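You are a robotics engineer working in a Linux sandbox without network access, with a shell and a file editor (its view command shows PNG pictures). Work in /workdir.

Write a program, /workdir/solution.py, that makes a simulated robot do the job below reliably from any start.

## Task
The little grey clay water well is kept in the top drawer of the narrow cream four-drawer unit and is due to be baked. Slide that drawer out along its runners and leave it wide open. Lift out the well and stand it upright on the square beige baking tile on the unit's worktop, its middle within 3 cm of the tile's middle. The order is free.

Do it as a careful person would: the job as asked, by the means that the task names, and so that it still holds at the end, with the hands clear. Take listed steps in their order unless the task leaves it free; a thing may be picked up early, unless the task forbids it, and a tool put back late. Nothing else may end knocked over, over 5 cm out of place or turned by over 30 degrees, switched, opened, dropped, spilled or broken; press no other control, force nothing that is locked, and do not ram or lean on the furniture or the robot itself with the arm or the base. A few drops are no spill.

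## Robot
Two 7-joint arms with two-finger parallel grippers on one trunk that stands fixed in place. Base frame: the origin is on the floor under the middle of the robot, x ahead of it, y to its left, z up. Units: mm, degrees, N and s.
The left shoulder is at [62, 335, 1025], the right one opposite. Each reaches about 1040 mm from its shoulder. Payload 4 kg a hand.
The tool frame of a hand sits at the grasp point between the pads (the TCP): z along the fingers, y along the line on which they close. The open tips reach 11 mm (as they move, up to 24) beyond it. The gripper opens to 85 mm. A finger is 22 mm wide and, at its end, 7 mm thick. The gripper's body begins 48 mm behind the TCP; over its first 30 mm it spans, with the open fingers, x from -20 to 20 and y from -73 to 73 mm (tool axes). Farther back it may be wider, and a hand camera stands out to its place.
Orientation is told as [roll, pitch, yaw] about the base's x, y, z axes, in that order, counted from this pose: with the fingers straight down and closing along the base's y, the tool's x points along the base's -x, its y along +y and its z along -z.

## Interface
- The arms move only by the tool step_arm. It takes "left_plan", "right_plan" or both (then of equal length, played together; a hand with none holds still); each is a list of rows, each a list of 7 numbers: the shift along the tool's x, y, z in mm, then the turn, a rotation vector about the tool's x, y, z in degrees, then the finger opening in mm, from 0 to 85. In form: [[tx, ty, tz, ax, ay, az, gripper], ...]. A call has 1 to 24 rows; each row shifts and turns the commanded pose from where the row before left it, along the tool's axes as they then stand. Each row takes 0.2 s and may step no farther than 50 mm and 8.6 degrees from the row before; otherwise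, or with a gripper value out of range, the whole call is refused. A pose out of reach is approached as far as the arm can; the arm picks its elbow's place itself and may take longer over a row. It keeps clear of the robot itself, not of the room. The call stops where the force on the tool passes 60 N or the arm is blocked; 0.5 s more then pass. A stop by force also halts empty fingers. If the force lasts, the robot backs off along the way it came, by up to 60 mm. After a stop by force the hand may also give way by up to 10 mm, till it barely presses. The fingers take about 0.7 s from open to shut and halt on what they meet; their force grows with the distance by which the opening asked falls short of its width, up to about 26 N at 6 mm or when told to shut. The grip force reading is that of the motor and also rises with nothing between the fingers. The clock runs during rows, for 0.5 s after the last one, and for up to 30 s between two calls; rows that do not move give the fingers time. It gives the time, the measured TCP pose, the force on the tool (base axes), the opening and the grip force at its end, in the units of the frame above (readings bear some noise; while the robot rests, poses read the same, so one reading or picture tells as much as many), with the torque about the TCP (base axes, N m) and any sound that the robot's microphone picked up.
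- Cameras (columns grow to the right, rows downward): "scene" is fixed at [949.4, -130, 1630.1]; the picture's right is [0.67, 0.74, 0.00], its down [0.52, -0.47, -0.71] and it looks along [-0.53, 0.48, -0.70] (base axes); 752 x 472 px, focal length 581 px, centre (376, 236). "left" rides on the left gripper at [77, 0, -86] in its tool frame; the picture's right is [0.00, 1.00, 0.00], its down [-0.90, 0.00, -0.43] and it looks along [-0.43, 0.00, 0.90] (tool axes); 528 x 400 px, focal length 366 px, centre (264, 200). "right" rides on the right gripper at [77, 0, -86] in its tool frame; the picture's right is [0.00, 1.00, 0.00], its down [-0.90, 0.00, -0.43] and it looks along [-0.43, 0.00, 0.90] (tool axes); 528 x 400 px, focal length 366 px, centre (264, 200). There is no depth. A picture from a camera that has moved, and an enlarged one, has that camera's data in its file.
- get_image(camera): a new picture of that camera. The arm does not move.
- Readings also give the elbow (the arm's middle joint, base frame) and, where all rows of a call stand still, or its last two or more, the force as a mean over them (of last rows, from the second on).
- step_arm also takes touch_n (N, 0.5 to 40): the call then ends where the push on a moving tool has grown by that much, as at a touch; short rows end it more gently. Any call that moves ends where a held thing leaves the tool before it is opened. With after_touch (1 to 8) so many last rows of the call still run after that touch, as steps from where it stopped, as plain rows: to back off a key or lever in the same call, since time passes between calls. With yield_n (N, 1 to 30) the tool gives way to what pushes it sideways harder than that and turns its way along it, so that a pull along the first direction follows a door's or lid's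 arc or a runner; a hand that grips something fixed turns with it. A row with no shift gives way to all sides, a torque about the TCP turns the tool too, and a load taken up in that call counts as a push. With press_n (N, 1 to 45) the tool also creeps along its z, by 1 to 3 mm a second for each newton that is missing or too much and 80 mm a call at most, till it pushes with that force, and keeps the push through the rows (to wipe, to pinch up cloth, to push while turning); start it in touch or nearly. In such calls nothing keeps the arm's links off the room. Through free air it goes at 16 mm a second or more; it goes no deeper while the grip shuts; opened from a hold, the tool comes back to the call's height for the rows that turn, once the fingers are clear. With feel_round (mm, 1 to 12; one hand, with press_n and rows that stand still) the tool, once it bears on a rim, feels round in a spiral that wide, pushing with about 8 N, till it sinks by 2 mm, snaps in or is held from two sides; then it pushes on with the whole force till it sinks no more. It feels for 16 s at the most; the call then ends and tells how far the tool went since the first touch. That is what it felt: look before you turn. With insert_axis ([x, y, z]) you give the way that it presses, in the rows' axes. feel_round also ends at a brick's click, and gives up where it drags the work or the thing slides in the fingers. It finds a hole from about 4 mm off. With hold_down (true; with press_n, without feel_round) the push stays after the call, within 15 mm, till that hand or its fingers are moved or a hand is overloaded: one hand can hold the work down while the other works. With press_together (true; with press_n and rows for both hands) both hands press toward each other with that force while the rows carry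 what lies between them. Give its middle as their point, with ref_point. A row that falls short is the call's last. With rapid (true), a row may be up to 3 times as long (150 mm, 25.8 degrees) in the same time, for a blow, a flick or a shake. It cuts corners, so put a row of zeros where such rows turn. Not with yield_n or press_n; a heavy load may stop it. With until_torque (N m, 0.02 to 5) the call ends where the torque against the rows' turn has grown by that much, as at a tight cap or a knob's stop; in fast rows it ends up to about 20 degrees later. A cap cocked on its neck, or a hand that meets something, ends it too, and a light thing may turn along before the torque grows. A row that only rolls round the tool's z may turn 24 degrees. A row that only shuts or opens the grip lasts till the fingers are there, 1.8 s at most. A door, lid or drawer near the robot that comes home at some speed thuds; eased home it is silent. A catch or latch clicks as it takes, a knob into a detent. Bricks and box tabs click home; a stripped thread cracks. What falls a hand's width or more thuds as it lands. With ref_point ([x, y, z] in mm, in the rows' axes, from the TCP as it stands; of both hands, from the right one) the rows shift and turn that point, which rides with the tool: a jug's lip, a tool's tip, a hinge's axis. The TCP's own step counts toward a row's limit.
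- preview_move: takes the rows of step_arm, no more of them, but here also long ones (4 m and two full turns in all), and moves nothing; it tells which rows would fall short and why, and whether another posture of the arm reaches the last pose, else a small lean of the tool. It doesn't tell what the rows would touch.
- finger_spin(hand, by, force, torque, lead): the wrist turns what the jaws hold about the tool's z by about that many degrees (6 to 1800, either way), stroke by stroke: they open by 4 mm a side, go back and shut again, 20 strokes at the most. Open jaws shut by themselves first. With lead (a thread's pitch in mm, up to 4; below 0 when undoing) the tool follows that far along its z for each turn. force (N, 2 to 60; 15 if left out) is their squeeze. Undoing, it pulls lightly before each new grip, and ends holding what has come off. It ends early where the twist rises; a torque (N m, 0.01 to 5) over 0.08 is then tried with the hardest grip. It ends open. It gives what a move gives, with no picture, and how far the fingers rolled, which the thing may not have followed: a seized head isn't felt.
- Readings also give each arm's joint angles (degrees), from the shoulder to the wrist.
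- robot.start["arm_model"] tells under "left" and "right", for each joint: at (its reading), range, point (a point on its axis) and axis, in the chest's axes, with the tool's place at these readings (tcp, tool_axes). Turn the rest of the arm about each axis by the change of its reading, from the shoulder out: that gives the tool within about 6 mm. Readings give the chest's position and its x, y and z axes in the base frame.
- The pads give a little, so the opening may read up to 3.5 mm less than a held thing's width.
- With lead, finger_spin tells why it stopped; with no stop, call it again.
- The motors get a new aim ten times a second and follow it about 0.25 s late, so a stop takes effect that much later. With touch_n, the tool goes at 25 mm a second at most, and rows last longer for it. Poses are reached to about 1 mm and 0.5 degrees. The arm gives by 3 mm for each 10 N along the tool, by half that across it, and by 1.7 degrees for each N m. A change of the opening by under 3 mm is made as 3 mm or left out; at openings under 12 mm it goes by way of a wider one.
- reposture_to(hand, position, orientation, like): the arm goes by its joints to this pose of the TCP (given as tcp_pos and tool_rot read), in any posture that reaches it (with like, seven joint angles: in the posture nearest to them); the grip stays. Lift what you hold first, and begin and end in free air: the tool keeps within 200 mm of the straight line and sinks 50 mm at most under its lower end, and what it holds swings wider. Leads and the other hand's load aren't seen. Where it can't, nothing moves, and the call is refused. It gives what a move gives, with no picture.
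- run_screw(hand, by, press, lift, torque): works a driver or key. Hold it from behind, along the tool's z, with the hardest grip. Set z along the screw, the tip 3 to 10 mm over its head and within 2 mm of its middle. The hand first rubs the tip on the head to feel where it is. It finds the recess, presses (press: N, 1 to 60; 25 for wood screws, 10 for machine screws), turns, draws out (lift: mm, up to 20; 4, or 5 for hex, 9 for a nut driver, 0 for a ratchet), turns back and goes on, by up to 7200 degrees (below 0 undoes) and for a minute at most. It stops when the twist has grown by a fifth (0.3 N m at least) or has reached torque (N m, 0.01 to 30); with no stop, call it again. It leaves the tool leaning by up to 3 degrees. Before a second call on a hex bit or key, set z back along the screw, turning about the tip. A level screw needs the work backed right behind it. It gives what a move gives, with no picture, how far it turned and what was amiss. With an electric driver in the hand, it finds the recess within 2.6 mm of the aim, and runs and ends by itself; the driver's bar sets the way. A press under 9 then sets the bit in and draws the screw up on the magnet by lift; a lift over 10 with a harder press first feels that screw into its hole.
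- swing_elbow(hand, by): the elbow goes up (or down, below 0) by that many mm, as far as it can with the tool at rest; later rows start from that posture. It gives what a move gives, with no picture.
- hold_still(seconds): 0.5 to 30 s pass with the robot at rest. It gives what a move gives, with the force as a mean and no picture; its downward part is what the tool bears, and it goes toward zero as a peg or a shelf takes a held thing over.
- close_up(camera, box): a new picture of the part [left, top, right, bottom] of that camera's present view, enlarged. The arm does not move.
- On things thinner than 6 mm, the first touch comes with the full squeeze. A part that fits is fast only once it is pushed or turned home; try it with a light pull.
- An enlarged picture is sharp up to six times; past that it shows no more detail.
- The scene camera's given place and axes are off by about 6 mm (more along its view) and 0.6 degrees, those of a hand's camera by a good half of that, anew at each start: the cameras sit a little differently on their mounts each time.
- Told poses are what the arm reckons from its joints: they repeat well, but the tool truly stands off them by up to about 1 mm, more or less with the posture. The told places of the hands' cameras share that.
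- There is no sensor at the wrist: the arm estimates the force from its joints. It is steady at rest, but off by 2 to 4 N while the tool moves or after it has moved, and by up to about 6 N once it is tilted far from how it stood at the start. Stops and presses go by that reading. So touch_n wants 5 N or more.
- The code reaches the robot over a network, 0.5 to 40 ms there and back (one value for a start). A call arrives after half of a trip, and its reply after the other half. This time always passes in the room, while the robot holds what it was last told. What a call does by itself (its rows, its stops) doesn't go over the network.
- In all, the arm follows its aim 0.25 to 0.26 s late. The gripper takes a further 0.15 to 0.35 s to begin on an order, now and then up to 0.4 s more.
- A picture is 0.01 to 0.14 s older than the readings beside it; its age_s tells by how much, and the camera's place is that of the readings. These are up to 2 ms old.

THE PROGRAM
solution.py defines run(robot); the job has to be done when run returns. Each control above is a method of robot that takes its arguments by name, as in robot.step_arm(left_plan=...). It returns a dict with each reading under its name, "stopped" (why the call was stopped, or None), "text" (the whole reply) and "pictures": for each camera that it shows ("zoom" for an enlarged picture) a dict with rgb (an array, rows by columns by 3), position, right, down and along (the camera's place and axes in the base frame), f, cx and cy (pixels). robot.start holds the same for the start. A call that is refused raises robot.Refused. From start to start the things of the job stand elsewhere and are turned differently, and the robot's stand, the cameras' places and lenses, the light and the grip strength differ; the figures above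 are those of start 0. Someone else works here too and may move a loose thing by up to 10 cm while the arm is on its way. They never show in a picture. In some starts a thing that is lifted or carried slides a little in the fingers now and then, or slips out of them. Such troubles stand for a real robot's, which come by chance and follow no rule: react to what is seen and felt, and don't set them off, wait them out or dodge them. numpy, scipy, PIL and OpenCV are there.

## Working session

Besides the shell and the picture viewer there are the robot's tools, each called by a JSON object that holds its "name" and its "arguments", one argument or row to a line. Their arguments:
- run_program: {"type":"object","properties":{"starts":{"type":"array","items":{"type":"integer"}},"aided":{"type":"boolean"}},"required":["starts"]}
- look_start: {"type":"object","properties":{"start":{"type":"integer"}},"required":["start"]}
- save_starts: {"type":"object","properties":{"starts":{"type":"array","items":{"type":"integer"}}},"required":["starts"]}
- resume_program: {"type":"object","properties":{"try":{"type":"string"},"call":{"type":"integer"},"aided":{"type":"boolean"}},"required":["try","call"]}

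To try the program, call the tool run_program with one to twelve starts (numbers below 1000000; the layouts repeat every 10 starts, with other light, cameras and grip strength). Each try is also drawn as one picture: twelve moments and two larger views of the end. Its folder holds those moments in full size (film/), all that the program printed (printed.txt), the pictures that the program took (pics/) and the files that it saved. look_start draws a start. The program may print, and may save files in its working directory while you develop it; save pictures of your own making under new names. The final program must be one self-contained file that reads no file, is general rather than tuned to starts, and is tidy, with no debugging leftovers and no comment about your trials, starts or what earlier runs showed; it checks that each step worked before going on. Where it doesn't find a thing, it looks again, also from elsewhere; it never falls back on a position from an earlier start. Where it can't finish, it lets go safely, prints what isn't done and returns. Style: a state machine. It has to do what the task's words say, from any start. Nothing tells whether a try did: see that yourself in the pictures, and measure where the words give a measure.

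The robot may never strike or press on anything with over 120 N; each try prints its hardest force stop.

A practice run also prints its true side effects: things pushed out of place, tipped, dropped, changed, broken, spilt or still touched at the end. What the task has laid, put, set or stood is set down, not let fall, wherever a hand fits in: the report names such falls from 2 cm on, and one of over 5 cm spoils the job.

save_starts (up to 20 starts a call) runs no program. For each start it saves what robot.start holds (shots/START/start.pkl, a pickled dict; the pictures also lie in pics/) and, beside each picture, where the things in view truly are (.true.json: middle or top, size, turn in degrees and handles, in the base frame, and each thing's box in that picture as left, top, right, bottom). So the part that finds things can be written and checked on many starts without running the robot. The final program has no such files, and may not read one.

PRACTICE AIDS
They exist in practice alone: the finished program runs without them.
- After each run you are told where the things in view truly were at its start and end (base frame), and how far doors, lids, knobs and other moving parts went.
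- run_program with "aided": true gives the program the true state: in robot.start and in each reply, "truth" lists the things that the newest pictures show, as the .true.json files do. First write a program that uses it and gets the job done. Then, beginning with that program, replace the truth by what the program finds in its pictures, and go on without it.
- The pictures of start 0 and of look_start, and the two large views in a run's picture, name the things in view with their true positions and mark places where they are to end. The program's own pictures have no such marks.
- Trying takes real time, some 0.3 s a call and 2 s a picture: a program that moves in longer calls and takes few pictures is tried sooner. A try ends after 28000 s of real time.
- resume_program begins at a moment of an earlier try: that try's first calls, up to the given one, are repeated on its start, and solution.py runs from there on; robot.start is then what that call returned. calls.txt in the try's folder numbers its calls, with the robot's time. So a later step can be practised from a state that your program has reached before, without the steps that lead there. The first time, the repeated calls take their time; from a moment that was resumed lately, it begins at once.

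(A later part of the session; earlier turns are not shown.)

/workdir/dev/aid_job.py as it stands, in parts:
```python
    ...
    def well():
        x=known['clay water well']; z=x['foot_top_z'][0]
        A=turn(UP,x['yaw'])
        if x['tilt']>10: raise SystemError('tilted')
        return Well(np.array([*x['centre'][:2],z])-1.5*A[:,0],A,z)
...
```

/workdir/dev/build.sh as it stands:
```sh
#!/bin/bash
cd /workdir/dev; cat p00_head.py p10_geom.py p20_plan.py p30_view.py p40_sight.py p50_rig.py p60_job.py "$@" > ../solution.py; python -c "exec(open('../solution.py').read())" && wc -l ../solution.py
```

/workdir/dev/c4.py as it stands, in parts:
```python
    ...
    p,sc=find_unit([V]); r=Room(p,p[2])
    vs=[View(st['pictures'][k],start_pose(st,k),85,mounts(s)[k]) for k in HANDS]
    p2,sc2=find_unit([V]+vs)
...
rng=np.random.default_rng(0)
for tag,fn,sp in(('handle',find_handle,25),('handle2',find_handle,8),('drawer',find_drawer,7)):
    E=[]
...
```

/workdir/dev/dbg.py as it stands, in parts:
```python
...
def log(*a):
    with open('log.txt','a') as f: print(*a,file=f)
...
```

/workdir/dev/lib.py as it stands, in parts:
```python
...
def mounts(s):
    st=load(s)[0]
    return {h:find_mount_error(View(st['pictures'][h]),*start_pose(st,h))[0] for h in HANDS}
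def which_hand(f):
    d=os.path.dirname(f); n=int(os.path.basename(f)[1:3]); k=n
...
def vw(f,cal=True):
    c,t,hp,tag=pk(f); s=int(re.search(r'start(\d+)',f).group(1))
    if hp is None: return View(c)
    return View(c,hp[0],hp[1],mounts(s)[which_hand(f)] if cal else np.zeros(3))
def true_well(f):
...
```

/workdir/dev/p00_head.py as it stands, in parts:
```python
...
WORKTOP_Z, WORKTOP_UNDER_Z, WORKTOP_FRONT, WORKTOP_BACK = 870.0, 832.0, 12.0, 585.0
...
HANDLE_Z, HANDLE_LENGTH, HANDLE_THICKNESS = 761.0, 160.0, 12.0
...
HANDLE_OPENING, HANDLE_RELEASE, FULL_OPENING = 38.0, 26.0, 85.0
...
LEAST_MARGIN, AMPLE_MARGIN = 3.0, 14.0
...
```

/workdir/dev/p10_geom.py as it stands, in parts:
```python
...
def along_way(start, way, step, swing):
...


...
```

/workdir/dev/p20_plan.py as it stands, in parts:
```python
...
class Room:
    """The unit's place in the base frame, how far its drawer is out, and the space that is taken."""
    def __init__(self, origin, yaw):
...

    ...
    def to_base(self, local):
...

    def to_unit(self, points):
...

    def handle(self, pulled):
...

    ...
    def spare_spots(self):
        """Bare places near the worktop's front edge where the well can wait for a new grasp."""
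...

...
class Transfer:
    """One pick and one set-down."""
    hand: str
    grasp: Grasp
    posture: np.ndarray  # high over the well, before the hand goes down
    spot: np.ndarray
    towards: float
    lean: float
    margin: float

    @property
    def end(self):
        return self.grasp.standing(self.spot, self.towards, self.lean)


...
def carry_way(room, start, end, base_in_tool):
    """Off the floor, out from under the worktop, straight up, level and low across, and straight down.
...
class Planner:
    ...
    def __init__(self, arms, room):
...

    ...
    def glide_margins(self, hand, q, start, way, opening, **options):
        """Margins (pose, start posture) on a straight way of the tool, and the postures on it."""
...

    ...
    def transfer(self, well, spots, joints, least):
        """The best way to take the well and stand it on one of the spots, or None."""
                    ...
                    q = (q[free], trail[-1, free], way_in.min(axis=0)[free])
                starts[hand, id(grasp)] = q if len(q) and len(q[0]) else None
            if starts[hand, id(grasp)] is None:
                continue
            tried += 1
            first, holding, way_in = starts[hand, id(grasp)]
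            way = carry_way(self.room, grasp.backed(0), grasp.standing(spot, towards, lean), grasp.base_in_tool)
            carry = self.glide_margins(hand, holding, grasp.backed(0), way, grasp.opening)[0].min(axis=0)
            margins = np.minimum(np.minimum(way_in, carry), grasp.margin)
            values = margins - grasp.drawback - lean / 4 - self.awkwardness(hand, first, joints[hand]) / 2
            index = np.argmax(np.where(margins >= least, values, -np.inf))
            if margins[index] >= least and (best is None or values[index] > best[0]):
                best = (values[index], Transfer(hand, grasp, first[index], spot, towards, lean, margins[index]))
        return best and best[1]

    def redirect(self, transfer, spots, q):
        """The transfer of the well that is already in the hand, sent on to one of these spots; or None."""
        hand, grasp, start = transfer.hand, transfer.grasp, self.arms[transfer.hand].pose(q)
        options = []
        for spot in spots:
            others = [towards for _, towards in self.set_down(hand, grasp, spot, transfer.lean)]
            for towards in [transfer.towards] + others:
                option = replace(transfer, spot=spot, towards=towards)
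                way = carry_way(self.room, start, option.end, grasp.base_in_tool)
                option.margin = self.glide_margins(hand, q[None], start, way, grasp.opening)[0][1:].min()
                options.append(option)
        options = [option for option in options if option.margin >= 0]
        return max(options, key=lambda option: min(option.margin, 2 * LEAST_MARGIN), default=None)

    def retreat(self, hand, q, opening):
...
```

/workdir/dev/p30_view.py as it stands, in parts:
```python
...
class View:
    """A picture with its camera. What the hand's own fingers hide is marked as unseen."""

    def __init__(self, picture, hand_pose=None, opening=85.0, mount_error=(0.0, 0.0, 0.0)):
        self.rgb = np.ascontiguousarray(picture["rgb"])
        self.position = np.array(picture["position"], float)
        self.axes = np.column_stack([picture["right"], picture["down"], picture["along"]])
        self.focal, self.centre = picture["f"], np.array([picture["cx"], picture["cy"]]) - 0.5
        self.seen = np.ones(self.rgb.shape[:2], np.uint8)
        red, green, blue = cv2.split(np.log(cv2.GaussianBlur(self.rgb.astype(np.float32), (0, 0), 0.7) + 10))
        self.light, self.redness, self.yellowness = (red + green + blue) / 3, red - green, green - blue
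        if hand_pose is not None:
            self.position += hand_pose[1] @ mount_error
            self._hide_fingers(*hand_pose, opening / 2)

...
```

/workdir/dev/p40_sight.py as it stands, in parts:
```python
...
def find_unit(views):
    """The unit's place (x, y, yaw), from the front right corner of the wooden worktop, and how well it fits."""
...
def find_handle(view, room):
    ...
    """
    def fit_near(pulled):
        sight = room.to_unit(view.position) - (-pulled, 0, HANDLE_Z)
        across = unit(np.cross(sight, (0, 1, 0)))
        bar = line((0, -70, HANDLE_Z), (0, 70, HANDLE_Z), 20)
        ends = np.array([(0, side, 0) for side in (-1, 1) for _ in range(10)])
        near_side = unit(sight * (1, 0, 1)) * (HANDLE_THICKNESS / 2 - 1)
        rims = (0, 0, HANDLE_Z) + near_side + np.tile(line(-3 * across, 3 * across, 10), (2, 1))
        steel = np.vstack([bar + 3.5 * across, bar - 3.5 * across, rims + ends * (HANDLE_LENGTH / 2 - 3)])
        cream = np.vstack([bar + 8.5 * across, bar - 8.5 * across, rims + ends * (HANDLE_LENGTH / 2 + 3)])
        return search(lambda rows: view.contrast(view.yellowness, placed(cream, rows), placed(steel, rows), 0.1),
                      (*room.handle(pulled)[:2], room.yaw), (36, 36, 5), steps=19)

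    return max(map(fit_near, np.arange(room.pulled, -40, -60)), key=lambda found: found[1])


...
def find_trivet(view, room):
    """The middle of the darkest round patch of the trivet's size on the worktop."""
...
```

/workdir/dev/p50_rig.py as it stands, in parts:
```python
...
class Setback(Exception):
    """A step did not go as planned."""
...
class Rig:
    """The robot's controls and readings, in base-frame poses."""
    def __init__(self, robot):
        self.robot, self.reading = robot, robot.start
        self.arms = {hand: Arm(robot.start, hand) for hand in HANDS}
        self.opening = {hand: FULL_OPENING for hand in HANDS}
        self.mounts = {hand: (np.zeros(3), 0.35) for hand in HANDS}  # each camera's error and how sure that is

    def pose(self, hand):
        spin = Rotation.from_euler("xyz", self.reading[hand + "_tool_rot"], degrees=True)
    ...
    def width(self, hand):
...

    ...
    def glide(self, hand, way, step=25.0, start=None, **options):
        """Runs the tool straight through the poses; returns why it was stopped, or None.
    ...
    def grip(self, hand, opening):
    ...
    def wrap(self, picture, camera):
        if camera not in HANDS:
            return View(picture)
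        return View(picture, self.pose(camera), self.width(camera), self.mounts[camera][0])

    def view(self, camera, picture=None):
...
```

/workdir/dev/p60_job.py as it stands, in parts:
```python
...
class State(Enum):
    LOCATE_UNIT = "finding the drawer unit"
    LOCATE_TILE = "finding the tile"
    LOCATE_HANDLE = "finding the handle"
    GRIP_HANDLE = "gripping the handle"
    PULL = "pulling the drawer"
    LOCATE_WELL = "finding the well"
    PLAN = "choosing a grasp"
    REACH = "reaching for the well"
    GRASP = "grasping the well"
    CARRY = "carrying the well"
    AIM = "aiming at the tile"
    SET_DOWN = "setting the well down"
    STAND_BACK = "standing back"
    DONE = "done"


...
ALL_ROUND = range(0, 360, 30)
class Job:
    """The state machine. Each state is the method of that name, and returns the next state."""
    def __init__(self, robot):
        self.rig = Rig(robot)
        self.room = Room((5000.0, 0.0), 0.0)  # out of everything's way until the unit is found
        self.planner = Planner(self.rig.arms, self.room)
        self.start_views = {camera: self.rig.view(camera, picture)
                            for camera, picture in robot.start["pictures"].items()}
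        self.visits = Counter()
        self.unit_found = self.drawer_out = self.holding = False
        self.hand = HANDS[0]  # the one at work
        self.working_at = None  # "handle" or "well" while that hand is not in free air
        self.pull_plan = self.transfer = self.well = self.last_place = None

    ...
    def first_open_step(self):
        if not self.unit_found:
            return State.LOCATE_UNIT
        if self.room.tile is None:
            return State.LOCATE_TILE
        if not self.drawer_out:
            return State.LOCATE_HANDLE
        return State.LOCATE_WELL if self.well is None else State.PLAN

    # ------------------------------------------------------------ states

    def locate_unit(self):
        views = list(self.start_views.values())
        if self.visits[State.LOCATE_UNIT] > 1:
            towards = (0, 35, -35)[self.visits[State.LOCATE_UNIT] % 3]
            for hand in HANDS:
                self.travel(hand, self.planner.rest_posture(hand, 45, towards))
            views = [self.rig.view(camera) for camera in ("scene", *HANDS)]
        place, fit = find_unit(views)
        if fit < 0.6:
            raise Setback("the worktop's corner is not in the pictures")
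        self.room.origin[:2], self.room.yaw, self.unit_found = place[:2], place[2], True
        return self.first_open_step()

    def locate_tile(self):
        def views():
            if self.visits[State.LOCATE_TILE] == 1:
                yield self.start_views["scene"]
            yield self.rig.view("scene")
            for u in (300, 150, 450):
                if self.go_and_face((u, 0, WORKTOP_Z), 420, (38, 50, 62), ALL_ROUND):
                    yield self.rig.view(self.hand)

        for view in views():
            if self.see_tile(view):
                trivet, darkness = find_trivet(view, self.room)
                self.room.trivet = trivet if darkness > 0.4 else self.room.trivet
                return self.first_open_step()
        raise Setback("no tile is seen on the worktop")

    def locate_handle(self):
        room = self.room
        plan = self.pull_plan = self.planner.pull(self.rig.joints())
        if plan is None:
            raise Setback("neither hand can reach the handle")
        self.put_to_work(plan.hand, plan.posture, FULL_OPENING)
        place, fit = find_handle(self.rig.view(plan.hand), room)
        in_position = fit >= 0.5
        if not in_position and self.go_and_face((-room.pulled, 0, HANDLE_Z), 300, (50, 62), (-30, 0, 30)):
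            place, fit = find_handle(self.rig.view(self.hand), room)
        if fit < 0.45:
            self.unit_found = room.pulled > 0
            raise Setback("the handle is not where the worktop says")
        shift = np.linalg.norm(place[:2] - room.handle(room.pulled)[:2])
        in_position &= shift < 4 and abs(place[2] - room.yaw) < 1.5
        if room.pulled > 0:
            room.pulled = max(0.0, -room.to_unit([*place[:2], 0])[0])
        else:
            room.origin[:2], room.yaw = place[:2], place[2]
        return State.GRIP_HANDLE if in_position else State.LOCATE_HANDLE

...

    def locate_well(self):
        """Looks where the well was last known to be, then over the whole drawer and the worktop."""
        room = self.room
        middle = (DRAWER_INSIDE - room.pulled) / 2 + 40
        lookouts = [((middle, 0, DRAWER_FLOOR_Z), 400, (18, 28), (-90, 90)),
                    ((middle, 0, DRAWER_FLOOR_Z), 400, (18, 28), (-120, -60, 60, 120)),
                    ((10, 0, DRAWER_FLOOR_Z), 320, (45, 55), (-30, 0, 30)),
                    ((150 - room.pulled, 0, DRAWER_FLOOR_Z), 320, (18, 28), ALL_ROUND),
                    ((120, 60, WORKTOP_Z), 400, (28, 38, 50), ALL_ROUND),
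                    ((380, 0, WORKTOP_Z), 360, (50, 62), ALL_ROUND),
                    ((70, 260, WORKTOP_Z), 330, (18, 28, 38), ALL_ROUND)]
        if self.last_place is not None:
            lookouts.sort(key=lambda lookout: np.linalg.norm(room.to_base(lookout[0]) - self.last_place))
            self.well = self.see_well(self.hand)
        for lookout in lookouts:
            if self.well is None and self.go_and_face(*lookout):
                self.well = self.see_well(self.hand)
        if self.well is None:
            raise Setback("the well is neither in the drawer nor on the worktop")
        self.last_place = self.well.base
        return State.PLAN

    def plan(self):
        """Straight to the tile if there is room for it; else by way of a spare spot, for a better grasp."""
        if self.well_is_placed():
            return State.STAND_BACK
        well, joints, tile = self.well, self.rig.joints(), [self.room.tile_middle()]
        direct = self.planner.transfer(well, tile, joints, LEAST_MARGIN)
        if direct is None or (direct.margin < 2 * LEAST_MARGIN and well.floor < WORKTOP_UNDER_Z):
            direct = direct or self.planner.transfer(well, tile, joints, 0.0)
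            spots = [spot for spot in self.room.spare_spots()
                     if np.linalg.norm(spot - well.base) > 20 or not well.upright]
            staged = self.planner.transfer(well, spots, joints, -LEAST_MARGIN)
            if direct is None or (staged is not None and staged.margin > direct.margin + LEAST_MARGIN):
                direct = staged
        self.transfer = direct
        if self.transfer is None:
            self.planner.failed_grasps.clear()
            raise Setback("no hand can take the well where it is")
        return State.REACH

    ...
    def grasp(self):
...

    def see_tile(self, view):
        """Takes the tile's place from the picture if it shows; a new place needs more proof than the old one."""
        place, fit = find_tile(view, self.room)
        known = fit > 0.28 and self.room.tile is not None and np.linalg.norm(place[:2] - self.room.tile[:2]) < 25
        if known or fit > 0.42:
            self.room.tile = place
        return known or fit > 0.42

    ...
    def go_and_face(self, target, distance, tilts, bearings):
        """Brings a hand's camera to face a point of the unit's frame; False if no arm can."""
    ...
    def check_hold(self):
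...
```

```bash
cd /workdir/dev; cp -r /workdir/dev /workdir/dev_bak_010; python - <<'E'
import re
def sub(f,a,b):
    s=open(f).read(); assert s.count(a)==1,(f,a,s.count(a)); open(f,'w').write(s.replace(a,b))
sub('p30_view.py','''    def __init__(self, picture, hand_pose=None, opening=85.0, mount_error=(0.0, 0.0, 0.0)):
        self.rgb = np.ascontiguousarray(picture["rgb"])
        self.position = np.array(picture["position"], float)
''','''    def __init__(self, picture, camera_error=0.0, hand_pose=None, opening=FULL_OPENING):
        self.rgb = np.ascontiguousarray(picture["rgb"])
        self.position = np.array(picture["position"], float) + camera_error
''')
sub('p30_view.py','''            self.position += hand_pose[1] @ mount_error
''','')
sub('p50_rig.py','''  # each camera's error and how sure that is
''','''  # each camera's error and how sure that is
        self.scene_error = np.zeros(3)
''')
sub('p50_rig.py','''            return View(picture)
        return View(picture, self.pose(camera), self.width(camera), self.mounts[camera][0])
''','''            return View(picture, self.scene_error)
        pose = self.pose(camera)
        return View(picture, pose[1] @ self.mounts[camera][0], pose, self.width(camera))
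''')
sub('p60_job.py','''        self.start_views = {camera: self.rig.view(camera, picture)
                            for camera, picture in robot.start["pictures"].items()}
''','''        self.start_pictures = robot.start["pictures"]
''')
sub('p60_job.py','''        if self.room.tile is None:
            return State.LOCATE_TILE
        if not self.drawer_out:
            return State.LOCATE_HANDLE
''','''        if not self.drawer_out:
            return State.LOCATE_HANDLE
        if self.room.tile is None:
            return State.LOCATE_TILE
''')
sub('p60_job.py','''    LOCATE_TILE = "finding the tile"
''','')
sub('p60_job.py','''    LOCATE_WELL = "finding the well"
''','''    LOCATE_TILE = "finding the tile"
    LOCATE_WELL = "finding the well"
''')
sub('p60_job.py','''        views = list(self.start_views.values())
        if self.visits[State.LOCATE_UNIT] > 1:
''','''        if self.visits[State.LOCATE_UNIT] == 1:
            views = [self.rig.view(camera, picture) for camera, picture in self.start_pictures.items()]
        else:
''')
s=open('p60_job.py').read()
i=s.index('    def locate_tile(self):'); j=s.index('    def locate_handle(self):')
s=s[:i]+s[j:]
new='''    def locate_tile(self):
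        def views():
            if self.visits[State.LOCATE_TILE] == 1:
                self.calibrate_scene_camera()
                yield self.rig.view("scene", self.start_pictures["scene"])
            yield self.rig.view("scene")
            for u in (300, 150, 450):
                if self.go_and_face((u, 0, WORKTOP_Z), 420, (38, 50, 62), ALL_ROUND):
                    yield self.rig.view(self.hand)

        for view in views():
            if self.see_tile(view):
                trivet, darkness = find_trivet(view, self.room)
                self.room.trivet = trivet if darkness > 0.4 else self.room.trivet
                return self.first_open_step()
        raise Setback("no tile is seen on the worktop")

'''
s=s.replace('    def locate_well(self):',new+'    def locate_well(self):')
s=s.replace('''    def see_tile(self, view):''','''    def calibrate_scene_camera(self):
        """Shifts the scene camera so that it sees the worktop where the hand has found the unit to be."""
        place, fit = find_unit([View(self.start_pictures["scene"])])
        middle = (WORKTOP_BACK / 2, 0, 0)
        error = self.room.to_base(middle) - Room(place, place[2]).to_base(middle)
        if fit > 0.5 and np.linalg.norm(error) < 70:
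            self.rig.scene_error = error

    def see_tile(self, view):''')
open('p60_job.py','w').write(s)
sub('p60_job.py','''        direct = self.planner.transfer(well, tile, joints, LEAST_MARGIN)
        if direct is None or (direct.margin < 2 * LEAST_MARGIN and well.floor < WORKTOP_UNDER_Z):
            direct = direct or self.planner.transfer(well, tile, joints, 0.0)
            spots = [spot for spot in self.room.spare_spots()
                     if np.linalg.norm(spot - well.base) > 20 or not well.upright]
            staged = self.planner.transfer(well, spots, joints, -LEAST_MARGIN)
            if direct is None or (staged is not None and staged.margin > direct.margin + LEAST_MARGIN):
                direct = staged
        self.transfer = direct
        if self.transfer is None:
''','''        best = self.planner.transfer(well, tile, joints, LEAST_MARGIN)
        if best is None or (best.margin < 2 * LEAST_MARGIN and well.floor < WORKTOP_UNDER_Z):
            best = best or self.planner.transfer(well, tile, joints, 0.0)
            spots = [spot for spot in self.room.spare_spots()
                     if np.linalg.norm(spot - well.base) > 20 or not well.upright]
            staged = self.planner.transfer(well, spots, joints, -LEAST_MARGIN)
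            if best is None or (staged is not None and staged.margin > best.margin + LEAST_MARGIN):
                best = staged
        self.transfer = best
        if best is None:
''')
sub('p20_plan.py','''    lean: float
    margin: float
''','''    lean: float
    margin: float  # on the way in to the well
''')
sub('p20_plan.py','''            margins = np.minimum(np.minimum(way_in, carry), grasp.margin)
''','''            way_in = np.minimum(way_in, grasp.margin)
            margins = np.minimum(way_in, carry)
''')
sub('p20_plan.py','towards, lean, margins[index]))','towards, lean, way_in[index]))')
sub('p20_plan.py','''                option.margin = self.glide_margins(hand, q[None], start, way, grasp.opening)[0][1:].min()
                options.append(option)
        options = [option for option in options if option.margin >= 0]
        return max(options, key=lambda option: min(option.margin, 2 * LEAST_MARGIN), default=None)
''','''                margin = self.glide_margins(hand, q[None], start, way, grasp.opening)[0][1:].min()
                if margin >= 0:
                    options.append((min(margin, 2 * LEAST_MARGIN), option))
        return max(options, key=lambda entry: entry[0])[1] if options else None
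''')
sub('lib.py',"return View(c,hp[0],hp[1],mounts(s)[which_hand(f)] if cal else np.zeros(3))","return View(c,hp[0][1]@mounts(s)[which_hand(f)] if cal else 0,hp[0],hp[1])")
E
grep -n "find_tile\|find_unit\|find_handle" ../runs/010_start32/log.txt; cat > test.py <<'E'


_t_call=Rig.call
_T={'truth':None,'rng':None,'done':0}
def _call2(self,control,**a):
    rep=_t_call(self,control,**a)
    if rep.get('truth') and control in('get_image','close_up'):
        for x in rep['truth']:
            if x['name']=='clay water well': log('      TRUE',{k:x[k] for k in x if k not in('name','box')})
    return rep
Rig.call=_call2
_t_carry=Job.carry
def _carry(self):
    if _T['done']>=DROPS: return _t_carry(self)
    _T['done']+=1
    rng=np.random.default_rng(int(self.start_pictures['scene']['rgb'].sum())+_T['done'])
    start=self.rig.pose(self.hand)
    way=carry_way(self.room,start,self.transfer.end,self.transfer.grasp.base_in_tool)
    up=along_way(start,way[:3],5,3); across=along_way(way[2],way[3:-1],5,3)
    if WHERE=='up' or WHERE=='any' and rng.random()<.5:
        k=int(rng.uniform(.2,1)*len(up)); part=[p for p in way[:2] if p[0][2]<up[k][0][2]]+[up[k]]; self.rig.glide(self.hand,part,step=15)
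    else:
        k=int(rng.uniform(0,1)*len(across)); self.rig.glide(self.hand,way[:3],step=15); self.rig.glide(self.hand,across[3:k:4]+[across[k]],step=25)
    p,r=self.rig.pose(self.hand)
    log('TEST DROP from',self.room.to_unit(p+r@self.transfer.grasp.base_in_tool))
    self.rig.grip(self.hand,rng.choice([35,37,42])); self.rig.grip(self.hand,0)
    self.check_hold()
    return State.CARRY
Job.carry=_carry
DROPS,WHERE=1,'any'
E
./build.sh dbg.py test.py
```

```text
3:find_unit [659.7 -40.1   0.8] 1.07 (1.1s)
5:find_tile [953.6  -7.9   3.1] 0.79 (0.1s)
17:find_handle [660.5 -14.2  -0.5] 0.57 (0.1s)
23:find_handle [660.1 -15.   -0.8] 0.72 (0.1s)
44:find_tile [724.8 -54.6  16.1] 0.02 (0.2s)
57:find_tile [731.    3.8   0.2] 0.06 (0.1s)
62:find_tile None 0.00 (0.0s)
66:find_tile None 0.00 (0.0s)
76:find_tile [991.8  19.8   3.8] 0.62 (0.1s)
89:find_tile [988.6  22.1   2.9] 0.30 (0.2s)
100:find_tile [741.8  83.2   1.5] 0.16 (0.1s)
105:find_tile [838.4  67.5   0.8] 0.08 (0.2s)
115:find_tile [739.7  65.8   0.1] 0.22 (0.2s)
120:find_tile [740.5  64.8  -0.2] 0.20 (0.2s)
124:find_tile [818.7  68.2  39.8] 0.04 (0.2s)
134:find_tile [992.2  20.8   4.7] 0.45 (0.2s)
142:find_tile [991.6  21.6   1.4] 0.58 (0.2s)
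151:find_tile [1022.8  -70.1   20. ] 0.09 (0.2s)
1641 ../solution.py
```

```bash
cd /workdir/dev; python - <<'E'
def sub(f,a,b):
    s=open(f).read(); assert s.count(a)==1,(f,a,s.count(a)); open(f,'w').write(s.replace(a,b))
sub('p40_sight.py','''    def fit_near(pulled):
        sight = room.to_unit(view.position) - (-pulled, 0, HANDLE_Z)
''','''    def fit_near(u, v):
        sight = room.to_unit(view.position) - (u, v, HANDLE_Z)
''')
sub('p40_sight.py','''                      (*room.handle(pulled)[:2], room.yaw), (36, 36, 5), steps=19)

    return max(map(fit_near, np.arange(room.pulled, -40, -60)), key=lambda found: found[1])
''','''                      (*room.to_base((u, v, 0))[:2], room.yaw), (36, 36, 5), steps=19)

    return max((fit_near(u, v) for u in np.arange(-room.pulled - 25, 51, 50) for v in (-25, 25)),
               key=lambda found: found[1])
''')
E
sed -i "s/vs=\[View(st\['pictures'\]\[k\],start_pose(st,k),85,mounts(s)\[k\])/vs=[View(st['pictures'][k],start_pose(st,k)[1]@mounts(s)[k],start_pose(st,k),85)/; s/('handle',find_handle,25)/('handle',find_handle,45)/" c4.py; python c4.py 2>&1 | head -7; ./build.sh dbg.py test.py
```

```text
unit 20 mean [-2.6  2.3 -0.1 10.2] std [7.5 7.  0.6 0.9] max [18.2 15.3  1.3 11.6] min score 0.74
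unit all 20 mean [-2.9  2.4 -0.1 14.3] std [4.1 5.  0.4 1.5] max [10.8 13.4  0.8 17.4] min score 1.18
tile 20 mean [ 3.  -2.1  3.   8.6] std [3.5 1.1 0.4 0.6] max [9.2 4.2 3.6 9.6] min score 0.71
trivet 20 mean [144.5  -0.7   7.9] std [2.5 1.8 0.9] max [147.    5.    9.9] min score 0.67
handle 14 mean [-1.5  0.  -0.1  7.1] std [1.  1.1 0.5 0.2] max [3.1 2.1 0.8 7.4] min score 0.68
handle2 14 mean [-1.7  0.  -0.1  7. ] std [1.2 1.4 0.4 0.2] max [3.4 3.  0.7 7.3] min score 0.65
drawer 14 mean [ 3.4 -0.6  0.   6.7] std [5.2 1.2 0.2 0.7] max [22.   2.4  0.5  7.5] min score 0.46
1642 ../solution.py
```

{"name": "run_program", "arguments": {
  "starts": [3,4,5,6,7,9],
  "aided": true
}}

```text
start 3: the program ran to its end; ended at 121 s after 65 calls; force stops 0; side effects: none; picture: runs/011_start3/film.png
truly, at the start (base frame, mm): top drawer middle [785.0, 552.0, 748.0], slid to 0.0 (shut 0.0, open 445.0); baking tile top [831.0, 647.0, 876.0], turned -45.0 degrees; clay oven temperature dial middle [583.0, 609.0, 1062.0], turned to 0.0 degrees (shut 0.0, open 270.0); clay oven timer dial middle [583.0, 609.0, 964.0], turned to 0.0 degrees (shut 0.0, open 270.0); clay oven door middle [437.0, 775.0, 1013.0], turned to -0.0 degrees (shut 0.0, open 88.0); sheeter crank middle [729.0, 9.0, 881.0], turned to 0.0 degrees (shut 0.0, open 360.0); trivet middle [718.0, 484.0, 879.0], turned -45.0 degrees
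truly, at the end (base frame, mm): top drawer middle [472.0, 238.0, 748.0], slid to 443.1 (shut 0.0, open 445.0); clay water well middle [837.0, 650.0, 901.0], turned 118.0 degrees; baking tile top [831.0, 647.0, 876.0], turned -45.0 degrees; clay oven temperature dial middle [583.0, 609.0, 1062.0], turned to 0.0 degrees (shut 0.0, open 270.0); clay oven timer dial middle [583.0, 609.0, 964.0], turned to 0.0 degrees (shut 0.0, open 270.0); clay oven door middle [437.0, 775.0, 1013.0], turned to -0.0 degrees (shut 0.0, open 88.0); trivet middle [718.0, 484.0, 879.0], turned -45.0 degrees
truly, parts that move: top drawer slides from 0 (shut) to 445 (open) mm: 0 at the start, 0 to 443.1 on the way, 443.1 at the end; clay oven temperature dial turns from 0 (shut) to 270 (open) degrees: 0 at the start, 0 to 0 on the way, 0 at the end; clay oven timer dial turns from 0 (shut) to 270 (open) degrees: 0 at the start, 0 to 0 on the way, 0 at the end; clay oven door turns from 0 (shut) to 88 (open) degrees: -0 at the start, -0 to -0 on the way, -0 at the end; sheeter crank turns from 0 (shut) to 360 (open) degrees: 0 at the start, 0 to 0 on the way, 0 at the end; second drawer slides from 0 (shut) to 445 (open) mm: 0 at the start, 0 to 0 on the way, 0 at the end; third drawer slides from 0 (shut) to 445 (open) mm: 0 at the start, 0 to 0 on the way, 0 at the end; dial turns from 0 (shut) to 355 (open) degrees: 0 at the start, 0 to 0 on the way, 0 at the end
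While carrying the well: the well slipped out of the fingers.
The drawer is out by 443 mm.
The well stands 5 mm from the tile's middle.

start 4: the program ran to its end; ended at 177 s after 94 calls; force stops 0; side effects: none; picture: runs/011_start4/film.png
truly, at the start (base frame, mm): top drawer middle [750.0, 375.0, 748.0], slid to 0.0 (shut 0.0, open 445.0); baking tile top [795.0, 470.0, 876.0], turned -45.0 degrees; clay oven temperature dial middle [547.0, 432.0, 1062.0], turned to 0.0 degrees (shut 0.0, open 270.0); clay oven timer dial middle [547.0, 432.0, 964.0], turned to 0.0 degrees (shut 0.0, open 270.0); clay oven door middle [402.0, 598.0, 1013.0], turned to -0.0 degrees (shut 0.0, open 88.0); trivet middle [682.0, 308.0, 879.0], turned -45.0 degrees; sheeter crank middle [694.0, -167.0, 881.0], turned to 0.0 degrees (shut 0.0, open 360.0); rear roller middle [748.0, -171.0, 865.0], turned to 0.0 degrees (shut 0.0, open 360.0); baking tile middle [795.0, 470.0, 873.0], turned -42.0 degrees
truly, at the end (base frame, mm): top drawer middle [437.0, 62.0, 748.0], slid to 442.0 (shut 0.0, open 445.0); clay water well middle [793.0, 465.0, 901.0], turned 56.0 degrees; baking tile top [795.0, 470.0, 876.0], turned -45.0 degrees; clay oven temperature dial middle [547.0, 432.0, 1062.0], turned to 0.0 degrees (shut 0.0, open 270.0); clay oven door middle [402.0, 598.0, 1013.0], turned to -0.0 degrees (shut 0.0, open 88.0); clay oven timer dial middle [547.0, 432.0, 964.0], turned to 0.0 degrees (shut 0.0, open 270.0); trivet middle [682.0, 308.0, 879.0], turned -45.0 degrees
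truly, parts that move: top drawer slides from 0 (shut) to 445 (open) mm: 0 at the start, 0 to 442 on the way, 442 at the end; clay oven temperature dial turns from 0 (shut) to 270 (open) degrees: 0 at the start, 0 to 0 on the way, 0 at the end; clay oven timer dial turns from 0 (shut) to 270 (open) degrees: 0 at the start, 0 to 0 on the way, 0 at the end; clay oven door turns from 0 (shut) to 88 (open) degrees: -0 at the start, -0 to -0 on the way, -0 at the end; sheeter crank turns from 0 (shut) to 360 (open) degrees: 0 at the start, 0 to 0 on the way, 0 at the end; rear roller turns from 0 (shut) to 360 (open) degrees: 0 at the start, 0 to 0 on the way, 0 at the end; second drawer slides from 0 (shut) to 445 (open) mm: 0 at the start, 0 to 0 on the way, 0 at the end; third drawer slides from 0 (shut) to 445 (open) mm: 0 at the start, 0 to 0 on the way, 0 at the end
While carrying the well: the well slipped out of the fingers.
The drawer is out by 442 mm.
The well stands 7 mm from the tile's middle.

start 5: the program ran to its end; ended at 134 s after 70 calls; force stops 0; side effects: none; picture: runs/011_start5/film.png
truly, at the start (base frame, mm): top drawer middle [895.0, 185.0, 748.0], slid to 0.0 (shut 0.0, open 445.0); baking tile top [995.0, 220.0, 876.0], turned -90.0 degrees; sheeter crank middle [472.0, -159.0, 881.0], turned to 0.0 degrees (shut 0.0, open 360.0); clay oven temperature dial middle [793.0, 368.0, 1062.0], turned to 0.0 degrees (shut 0.0, open 270.0); clay oven timer dial middle [793.0, 368.0, 964.0], turned to 0.0 degrees (shut 0.0, open 270.0); rear roller middle [507.0, -200.0, 865.0], turned to 0.0 degrees (shut 0.0, open 360.0); thickness dial middle [490.0, -276.0, 857.0], turned to 0.0 degrees (shut 0.0, open 90.0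); clay oven door middle [807.0, 589.0, 1013.0], turned to -0.0 degrees (shut 0.0, open 88.0); trivet middle [800.0, 185.0, 879.0], turned -90.0 degrees
truly, at the end (base frame, mm): top drawer middle [453.0, 185.0, 748.0], slid to 442.1 (shut 0.0, open 445.0); clay water well middle [1000.0, 221.0, 901.0], turned 15.0 degrees; baking tile top [995.0, 220.0, 876.0], turned -90.0 degrees; thickness dial middle [490.0, -276.0, 857.0], turned to 0.0 degrees (shut 0.0, open 90.0); clay oven temperature dial middle [793.0, 368.0, 1062.0], turned to 0.0 degrees (shut 0.0, open 270.0); rear roller middle [507.0, -200.0, 865.0], turned to 0.0 degrees (shut 0.0, open 360.0); sheeter crank middle [472.0, -159.0, 881.0], turned to 0.0 degrees (shut 0.0, open 360.0); sanding block middle [515.0, -390.0, 771.0], turned -78.0 degrees
truly, parts that move: top drawer slides from 0 (shut) to 445 (open) mm: 0 at the start, 0 to 442.1 on the way, 442.1 at the end; sheeter crank turns from 0 (shut) to 360 (open) degrees: 0 at the start, 0 to 0 on the way, 0 at the end; clay oven temperature dial turns from 0 (shut) to 270 (open) degrees: 0 at the start, 0 to 0 on the way, 0 at the end; clay oven timer dial turns from 0 (shut) to 270 (open) degrees: 0 at the start, 0 to 0 on the way, 0 at the end; rear roller turns from 0 (shut) to 360 (open) degrees: 0 at the start, 0 to 0 on the way, 0 at the end; thickness dial turns from 0 (shut) to 90 (open) degrees: 0 at the start, 0 to 0 on the way, 0 at the end; clay oven door turns from 0 (shut) to 88 (open) degrees: -0 at the start, -0 to -0 on the way, -0 at the end; second drawer slides from 0 (shut) to 445 (open) mm: 0 at the start, 0 to 0 on the way, 0 at the end
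While carrying the well: the well slipped out of the fingers.
The drawer is out by 444 mm.
The well stands 3 mm from the tile's middle.

start 6: the program ran to its end; ended at 220 s after 109 calls; force stops 0; side effects: none; picture: runs/011_start6/film.png
truly, at the start (base frame, mm): top drawer middle [845.0, 135.0, 748.0], slid to 0.0 (shut 0.0, open 445.0); baking tile top [945.0, 170.0, 876.0], turned -90.0 degrees; sheeter crank middle [422.0, -209.0, 881.0], turned to 0.0 degrees (shut 0.0, open 360.0); rear roller middle [457.0, -250.0, 865.0], turned to 0.0 degrees (shut 0.0, open 360.0); clay oven temperature dial middle [743.0, 318.0, 1062.0], turned to 0.0 degrees (shut 0.0, open 270.0); clay oven timer dial middle [743.0, 318.0, 964.0], turned to 0.0 degrees (shut 0.0, open 270.0); clay oven door middle [757.0, 539.0, 1013.0], turned to -0.0 degrees (shut 0.0, open 88.0); trivet middle [750.0, 135.0, 879.0], turned -90.0 degrees; kitchen scale tare button middle [614.0, -355.0, 779.0], slid to -0.0 (shut 0.0, open 2.0); kitchen scale middle [700.0, -300.0, 769.0], turned -90.0 degrees
truly, at the end (base frame, mm): top drawer middle [424.0, 135.0, 748.0], slid to 420.9 (shut 0.0, open 445.0); clay water well middle [942.0, 168.0, 901.0], turned -175.0 degrees; baking tile top [945.0, 170.0, 876.0], turned -90.0 degrees; thickness dial middle [440.0, -326.0, 857.0], turned to 0.0 degrees (shut 0.0, open 90.0); rear roller middle [457.0, -250.0, 865.0], turned to 0.0 degrees (shut 0.0, open 360.0); clay oven temperature dial middle [743.0, 318.0, 1062.0], turned to 0.0 degrees (shut 0.0, open 270.0); sheeter crank middle [422.0, -209.0, 881.0], turned to 0.0 degrees (shut 0.0, open 360.0); clay oven door middle [757.0, 539.0, 1013.0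], turned to -0.0 degrees (shut 0.0, open 88.0); sanding block middle [465.0, -440.0, 771.0], turned -78.0 degrees; clay oven timer dial middle [743.0, 318.0, 964.0], turned to 0.0 degrees (shut 0.0, open 270.0)
truly, parts that move: top drawer slides from 0 (shut) to 445 (open) mm: 0 at the start, 0 to 420.9 on the way, 420.9 at the end; sheeter crank turns from 0 (shut) to 360 (open) degrees: 0 at the start, 0 to 0 on the way, 0 at the end; rear roller turns from 0 (shut) to 360 (open) degrees: 0 at the start, 0 to 0 on the way, 0 at the end; clay oven temperature dial turns from 0 (shut) to 270 (open) degrees: 0 at the start, 0 to 0 on the way, 0 at the end; clay oven timer dial turns from 0 (shut) to 270 (open) degrees: 0 at the start, 0 to 0 on the way, 0 at the end; clay oven door turns from 0 (shut) to 88 (open) degrees: -0 at the start, -0 to -0 on the way, -0 at the end; kitchen scale tare button slides from 0 (shut) to 2 (open) mm: -0 at the start, -0 to -0 on the way, -0 at the end; second drawer slides from 0 (shut) to 445 (open) mm: 0 at the start, 0 to 0 on the way, 0 at the end
While carrying the well: the well slipped out of the fingers.
The drawer is out by 420 mm.
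The well stands 1 mm from the tile's middle.

start 7: the program ran to its end; ended at 125 s after 69 calls; force stops 0; side effects: none; picture: runs/011_start7/film.png
truly, at the start (base frame, mm): top drawer middle [945.0, 135.0, 748.0], slid to 0.0 (shut 0.0, open 445.0); baking tile top [1045.0, 170.0, 876.0], turned -90.0 degrees; sheeter crank middle [522.0, -209.0, 881.0], turned to 0.0 degrees (shut 0.0, open 360.0); rear roller middle [557.0, -250.0, 865.0], turned to 0.0 degrees (shut 0.0, open 360.0); clay oven temperature dial middle [843.0, 318.0, 1062.0], turned to 0.0 degrees (shut 0.0, open 270.0); clay oven timer dial middle [843.0, 318.0, 964.0], turned to 0.0 degrees (shut 0.0, open 270.0)
truly, at the end (base frame, mm): top drawer middle [502.0, 135.0, 748.0], slid to 443.3 (shut 0.0, open 445.0); clay water well middle [1051.0, 167.0, 901.0], turned -36.0 degrees; baking tile top [1045.0, 170.0, 876.0], turned -90.0 degrees; sheeter crank middle [522.0, -209.0, 881.0], turned to 0.0 degrees (shut 0.0, open 360.0)
truly, parts that move: top drawer slides from 0 (shut) to 445 (open) mm: 0 at the start, 0 to 443.3 on the way, 443.3 at the end; sheeter crank turns from 0 (shut) to 360 (open) degrees: 0 at the start, 0 to 0 on the way, 0 at the end; rear roller turns from 0 (shut) to 360 (open) degrees: 0 at the start, 0 to 0 on the way, 0 at the end; clay oven temperature dial turns from 0 (shut) to 270 (open) degrees: 0 at the start, 0 to 0 on the way, 0 at the end; clay oven timer dial turns from 0 (shut) to 270 (open) degrees: 0 at the start, 0 to 0 on the way, 0 at the end; second drawer slides from 0 (shut) to 445 (open) mm: 0 at the start, 0 to 0 on the way, 0 at the end; third drawer slides from 0 (shut) to 445 (open) mm: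 0 at the start, 0 to 0 on the way, 0 at the end; clay oven door turns from 0 (shut) to 88 (open) degrees: -0 at the start, -0 to -0 on the way, -0 at the end
While carrying the well: the well slipped out of the fingers.
The drawer is out by 444 mm.
The well stands 4 mm from the tile's middle.

start 9: the program ran to its end; ended at 119 s after 64 calls; force stops 0; side effects: none; picture: runs/011_start9/film.png
truly, at the start (base frame, mm): top drawer middle [785.0, 481.0, 748.0], slid to 0.0 (shut 0.0, open 445.0); baking tile top [831.0, 577.0, 876.0], turned -45.0 degrees; clay oven temperature dial middle [583.0, 538.0, 1062.0], turned to 0.0 degrees (shut 0.0, open 270.0); clay oven timer dial middle [583.0, 538.0, 964.0], turned to 0.0 degrees (shut 0.0, open 270.0); clay oven door middle [437.0, 704.0, 1013.0], turned to -0.0 degrees (shut 0.0, open 88.0); trivet middle [718.0, 414.0, 879.0], turned -45.0 degrees; sheeter crank middle [729.0, -61.0, 881.0], turned to 0.0 degrees (shut 0.0, open 360.0)
truly, at the end (base frame, mm): top drawer middle [471.0, 167.0, 748.0], slid to 444.4 (shut 0.0, open 445.0); clay water well middle [831.0, 574.0, 901.0], turned 48.0 degrees; baking tile top [831.0, 577.0, 876.0], turned -45.0 degrees; clay oven temperature dial middle [583.0, 538.0, 1062.0], turned to 0.0 degrees (shut 0.0, open 270.0); clay oven timer dial middle [583.0, 538.0, 964.0], turned to 0.0 degrees (shut 0.0, open 270.0); clay oven door middle [437.0, 704.0, 1013.0], turned to -0.0 degrees (shut 0.0, open 88.0); trivet middle [718.0, 414.0, 879.0], turned -45.0 degrees
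truly, parts that move: top drawer slides from 0 (shut) to 445 (open) mm: 0 at the start, 0 to 444.4 on the way, 444.4 at the end; clay oven temperature dial turns from 0 (shut) to 270 (open) degrees: 0 at the start, 0 to 0 on the way, 0 at the end; clay oven timer dial turns from 0 (shut) to 270 (open) degrees: 0 at the start, 0 to 0 on the way, 0 at the end; clay oven door turns from 0 (shut) to 88 (open) degrees: -0 at the start, -0 to -0 on the way, -0 at the end; sheeter crank turns from 0 (shut) to 360 (open) degrees: 0 at the start, 0 to 0 on the way, 0 at the end; second drawer slides from 0 (shut) to 445 (open) mm: 0 at the start, 0 to 0 on the way, 0 at the end; third drawer slides from 0 (shut) to 445 (open) mm: 0 at the start, 0 to 0 on the way, 0 at the end; dial turns from 0 (shut) to 355 (open) degrees: 0 at the start, 0 to 0 on the way, 0 at the end
While carrying the well: the well slipped out of the fingers.
The drawer is out by 444 mm.
The well stands 5 mm from the tile's middle.
```

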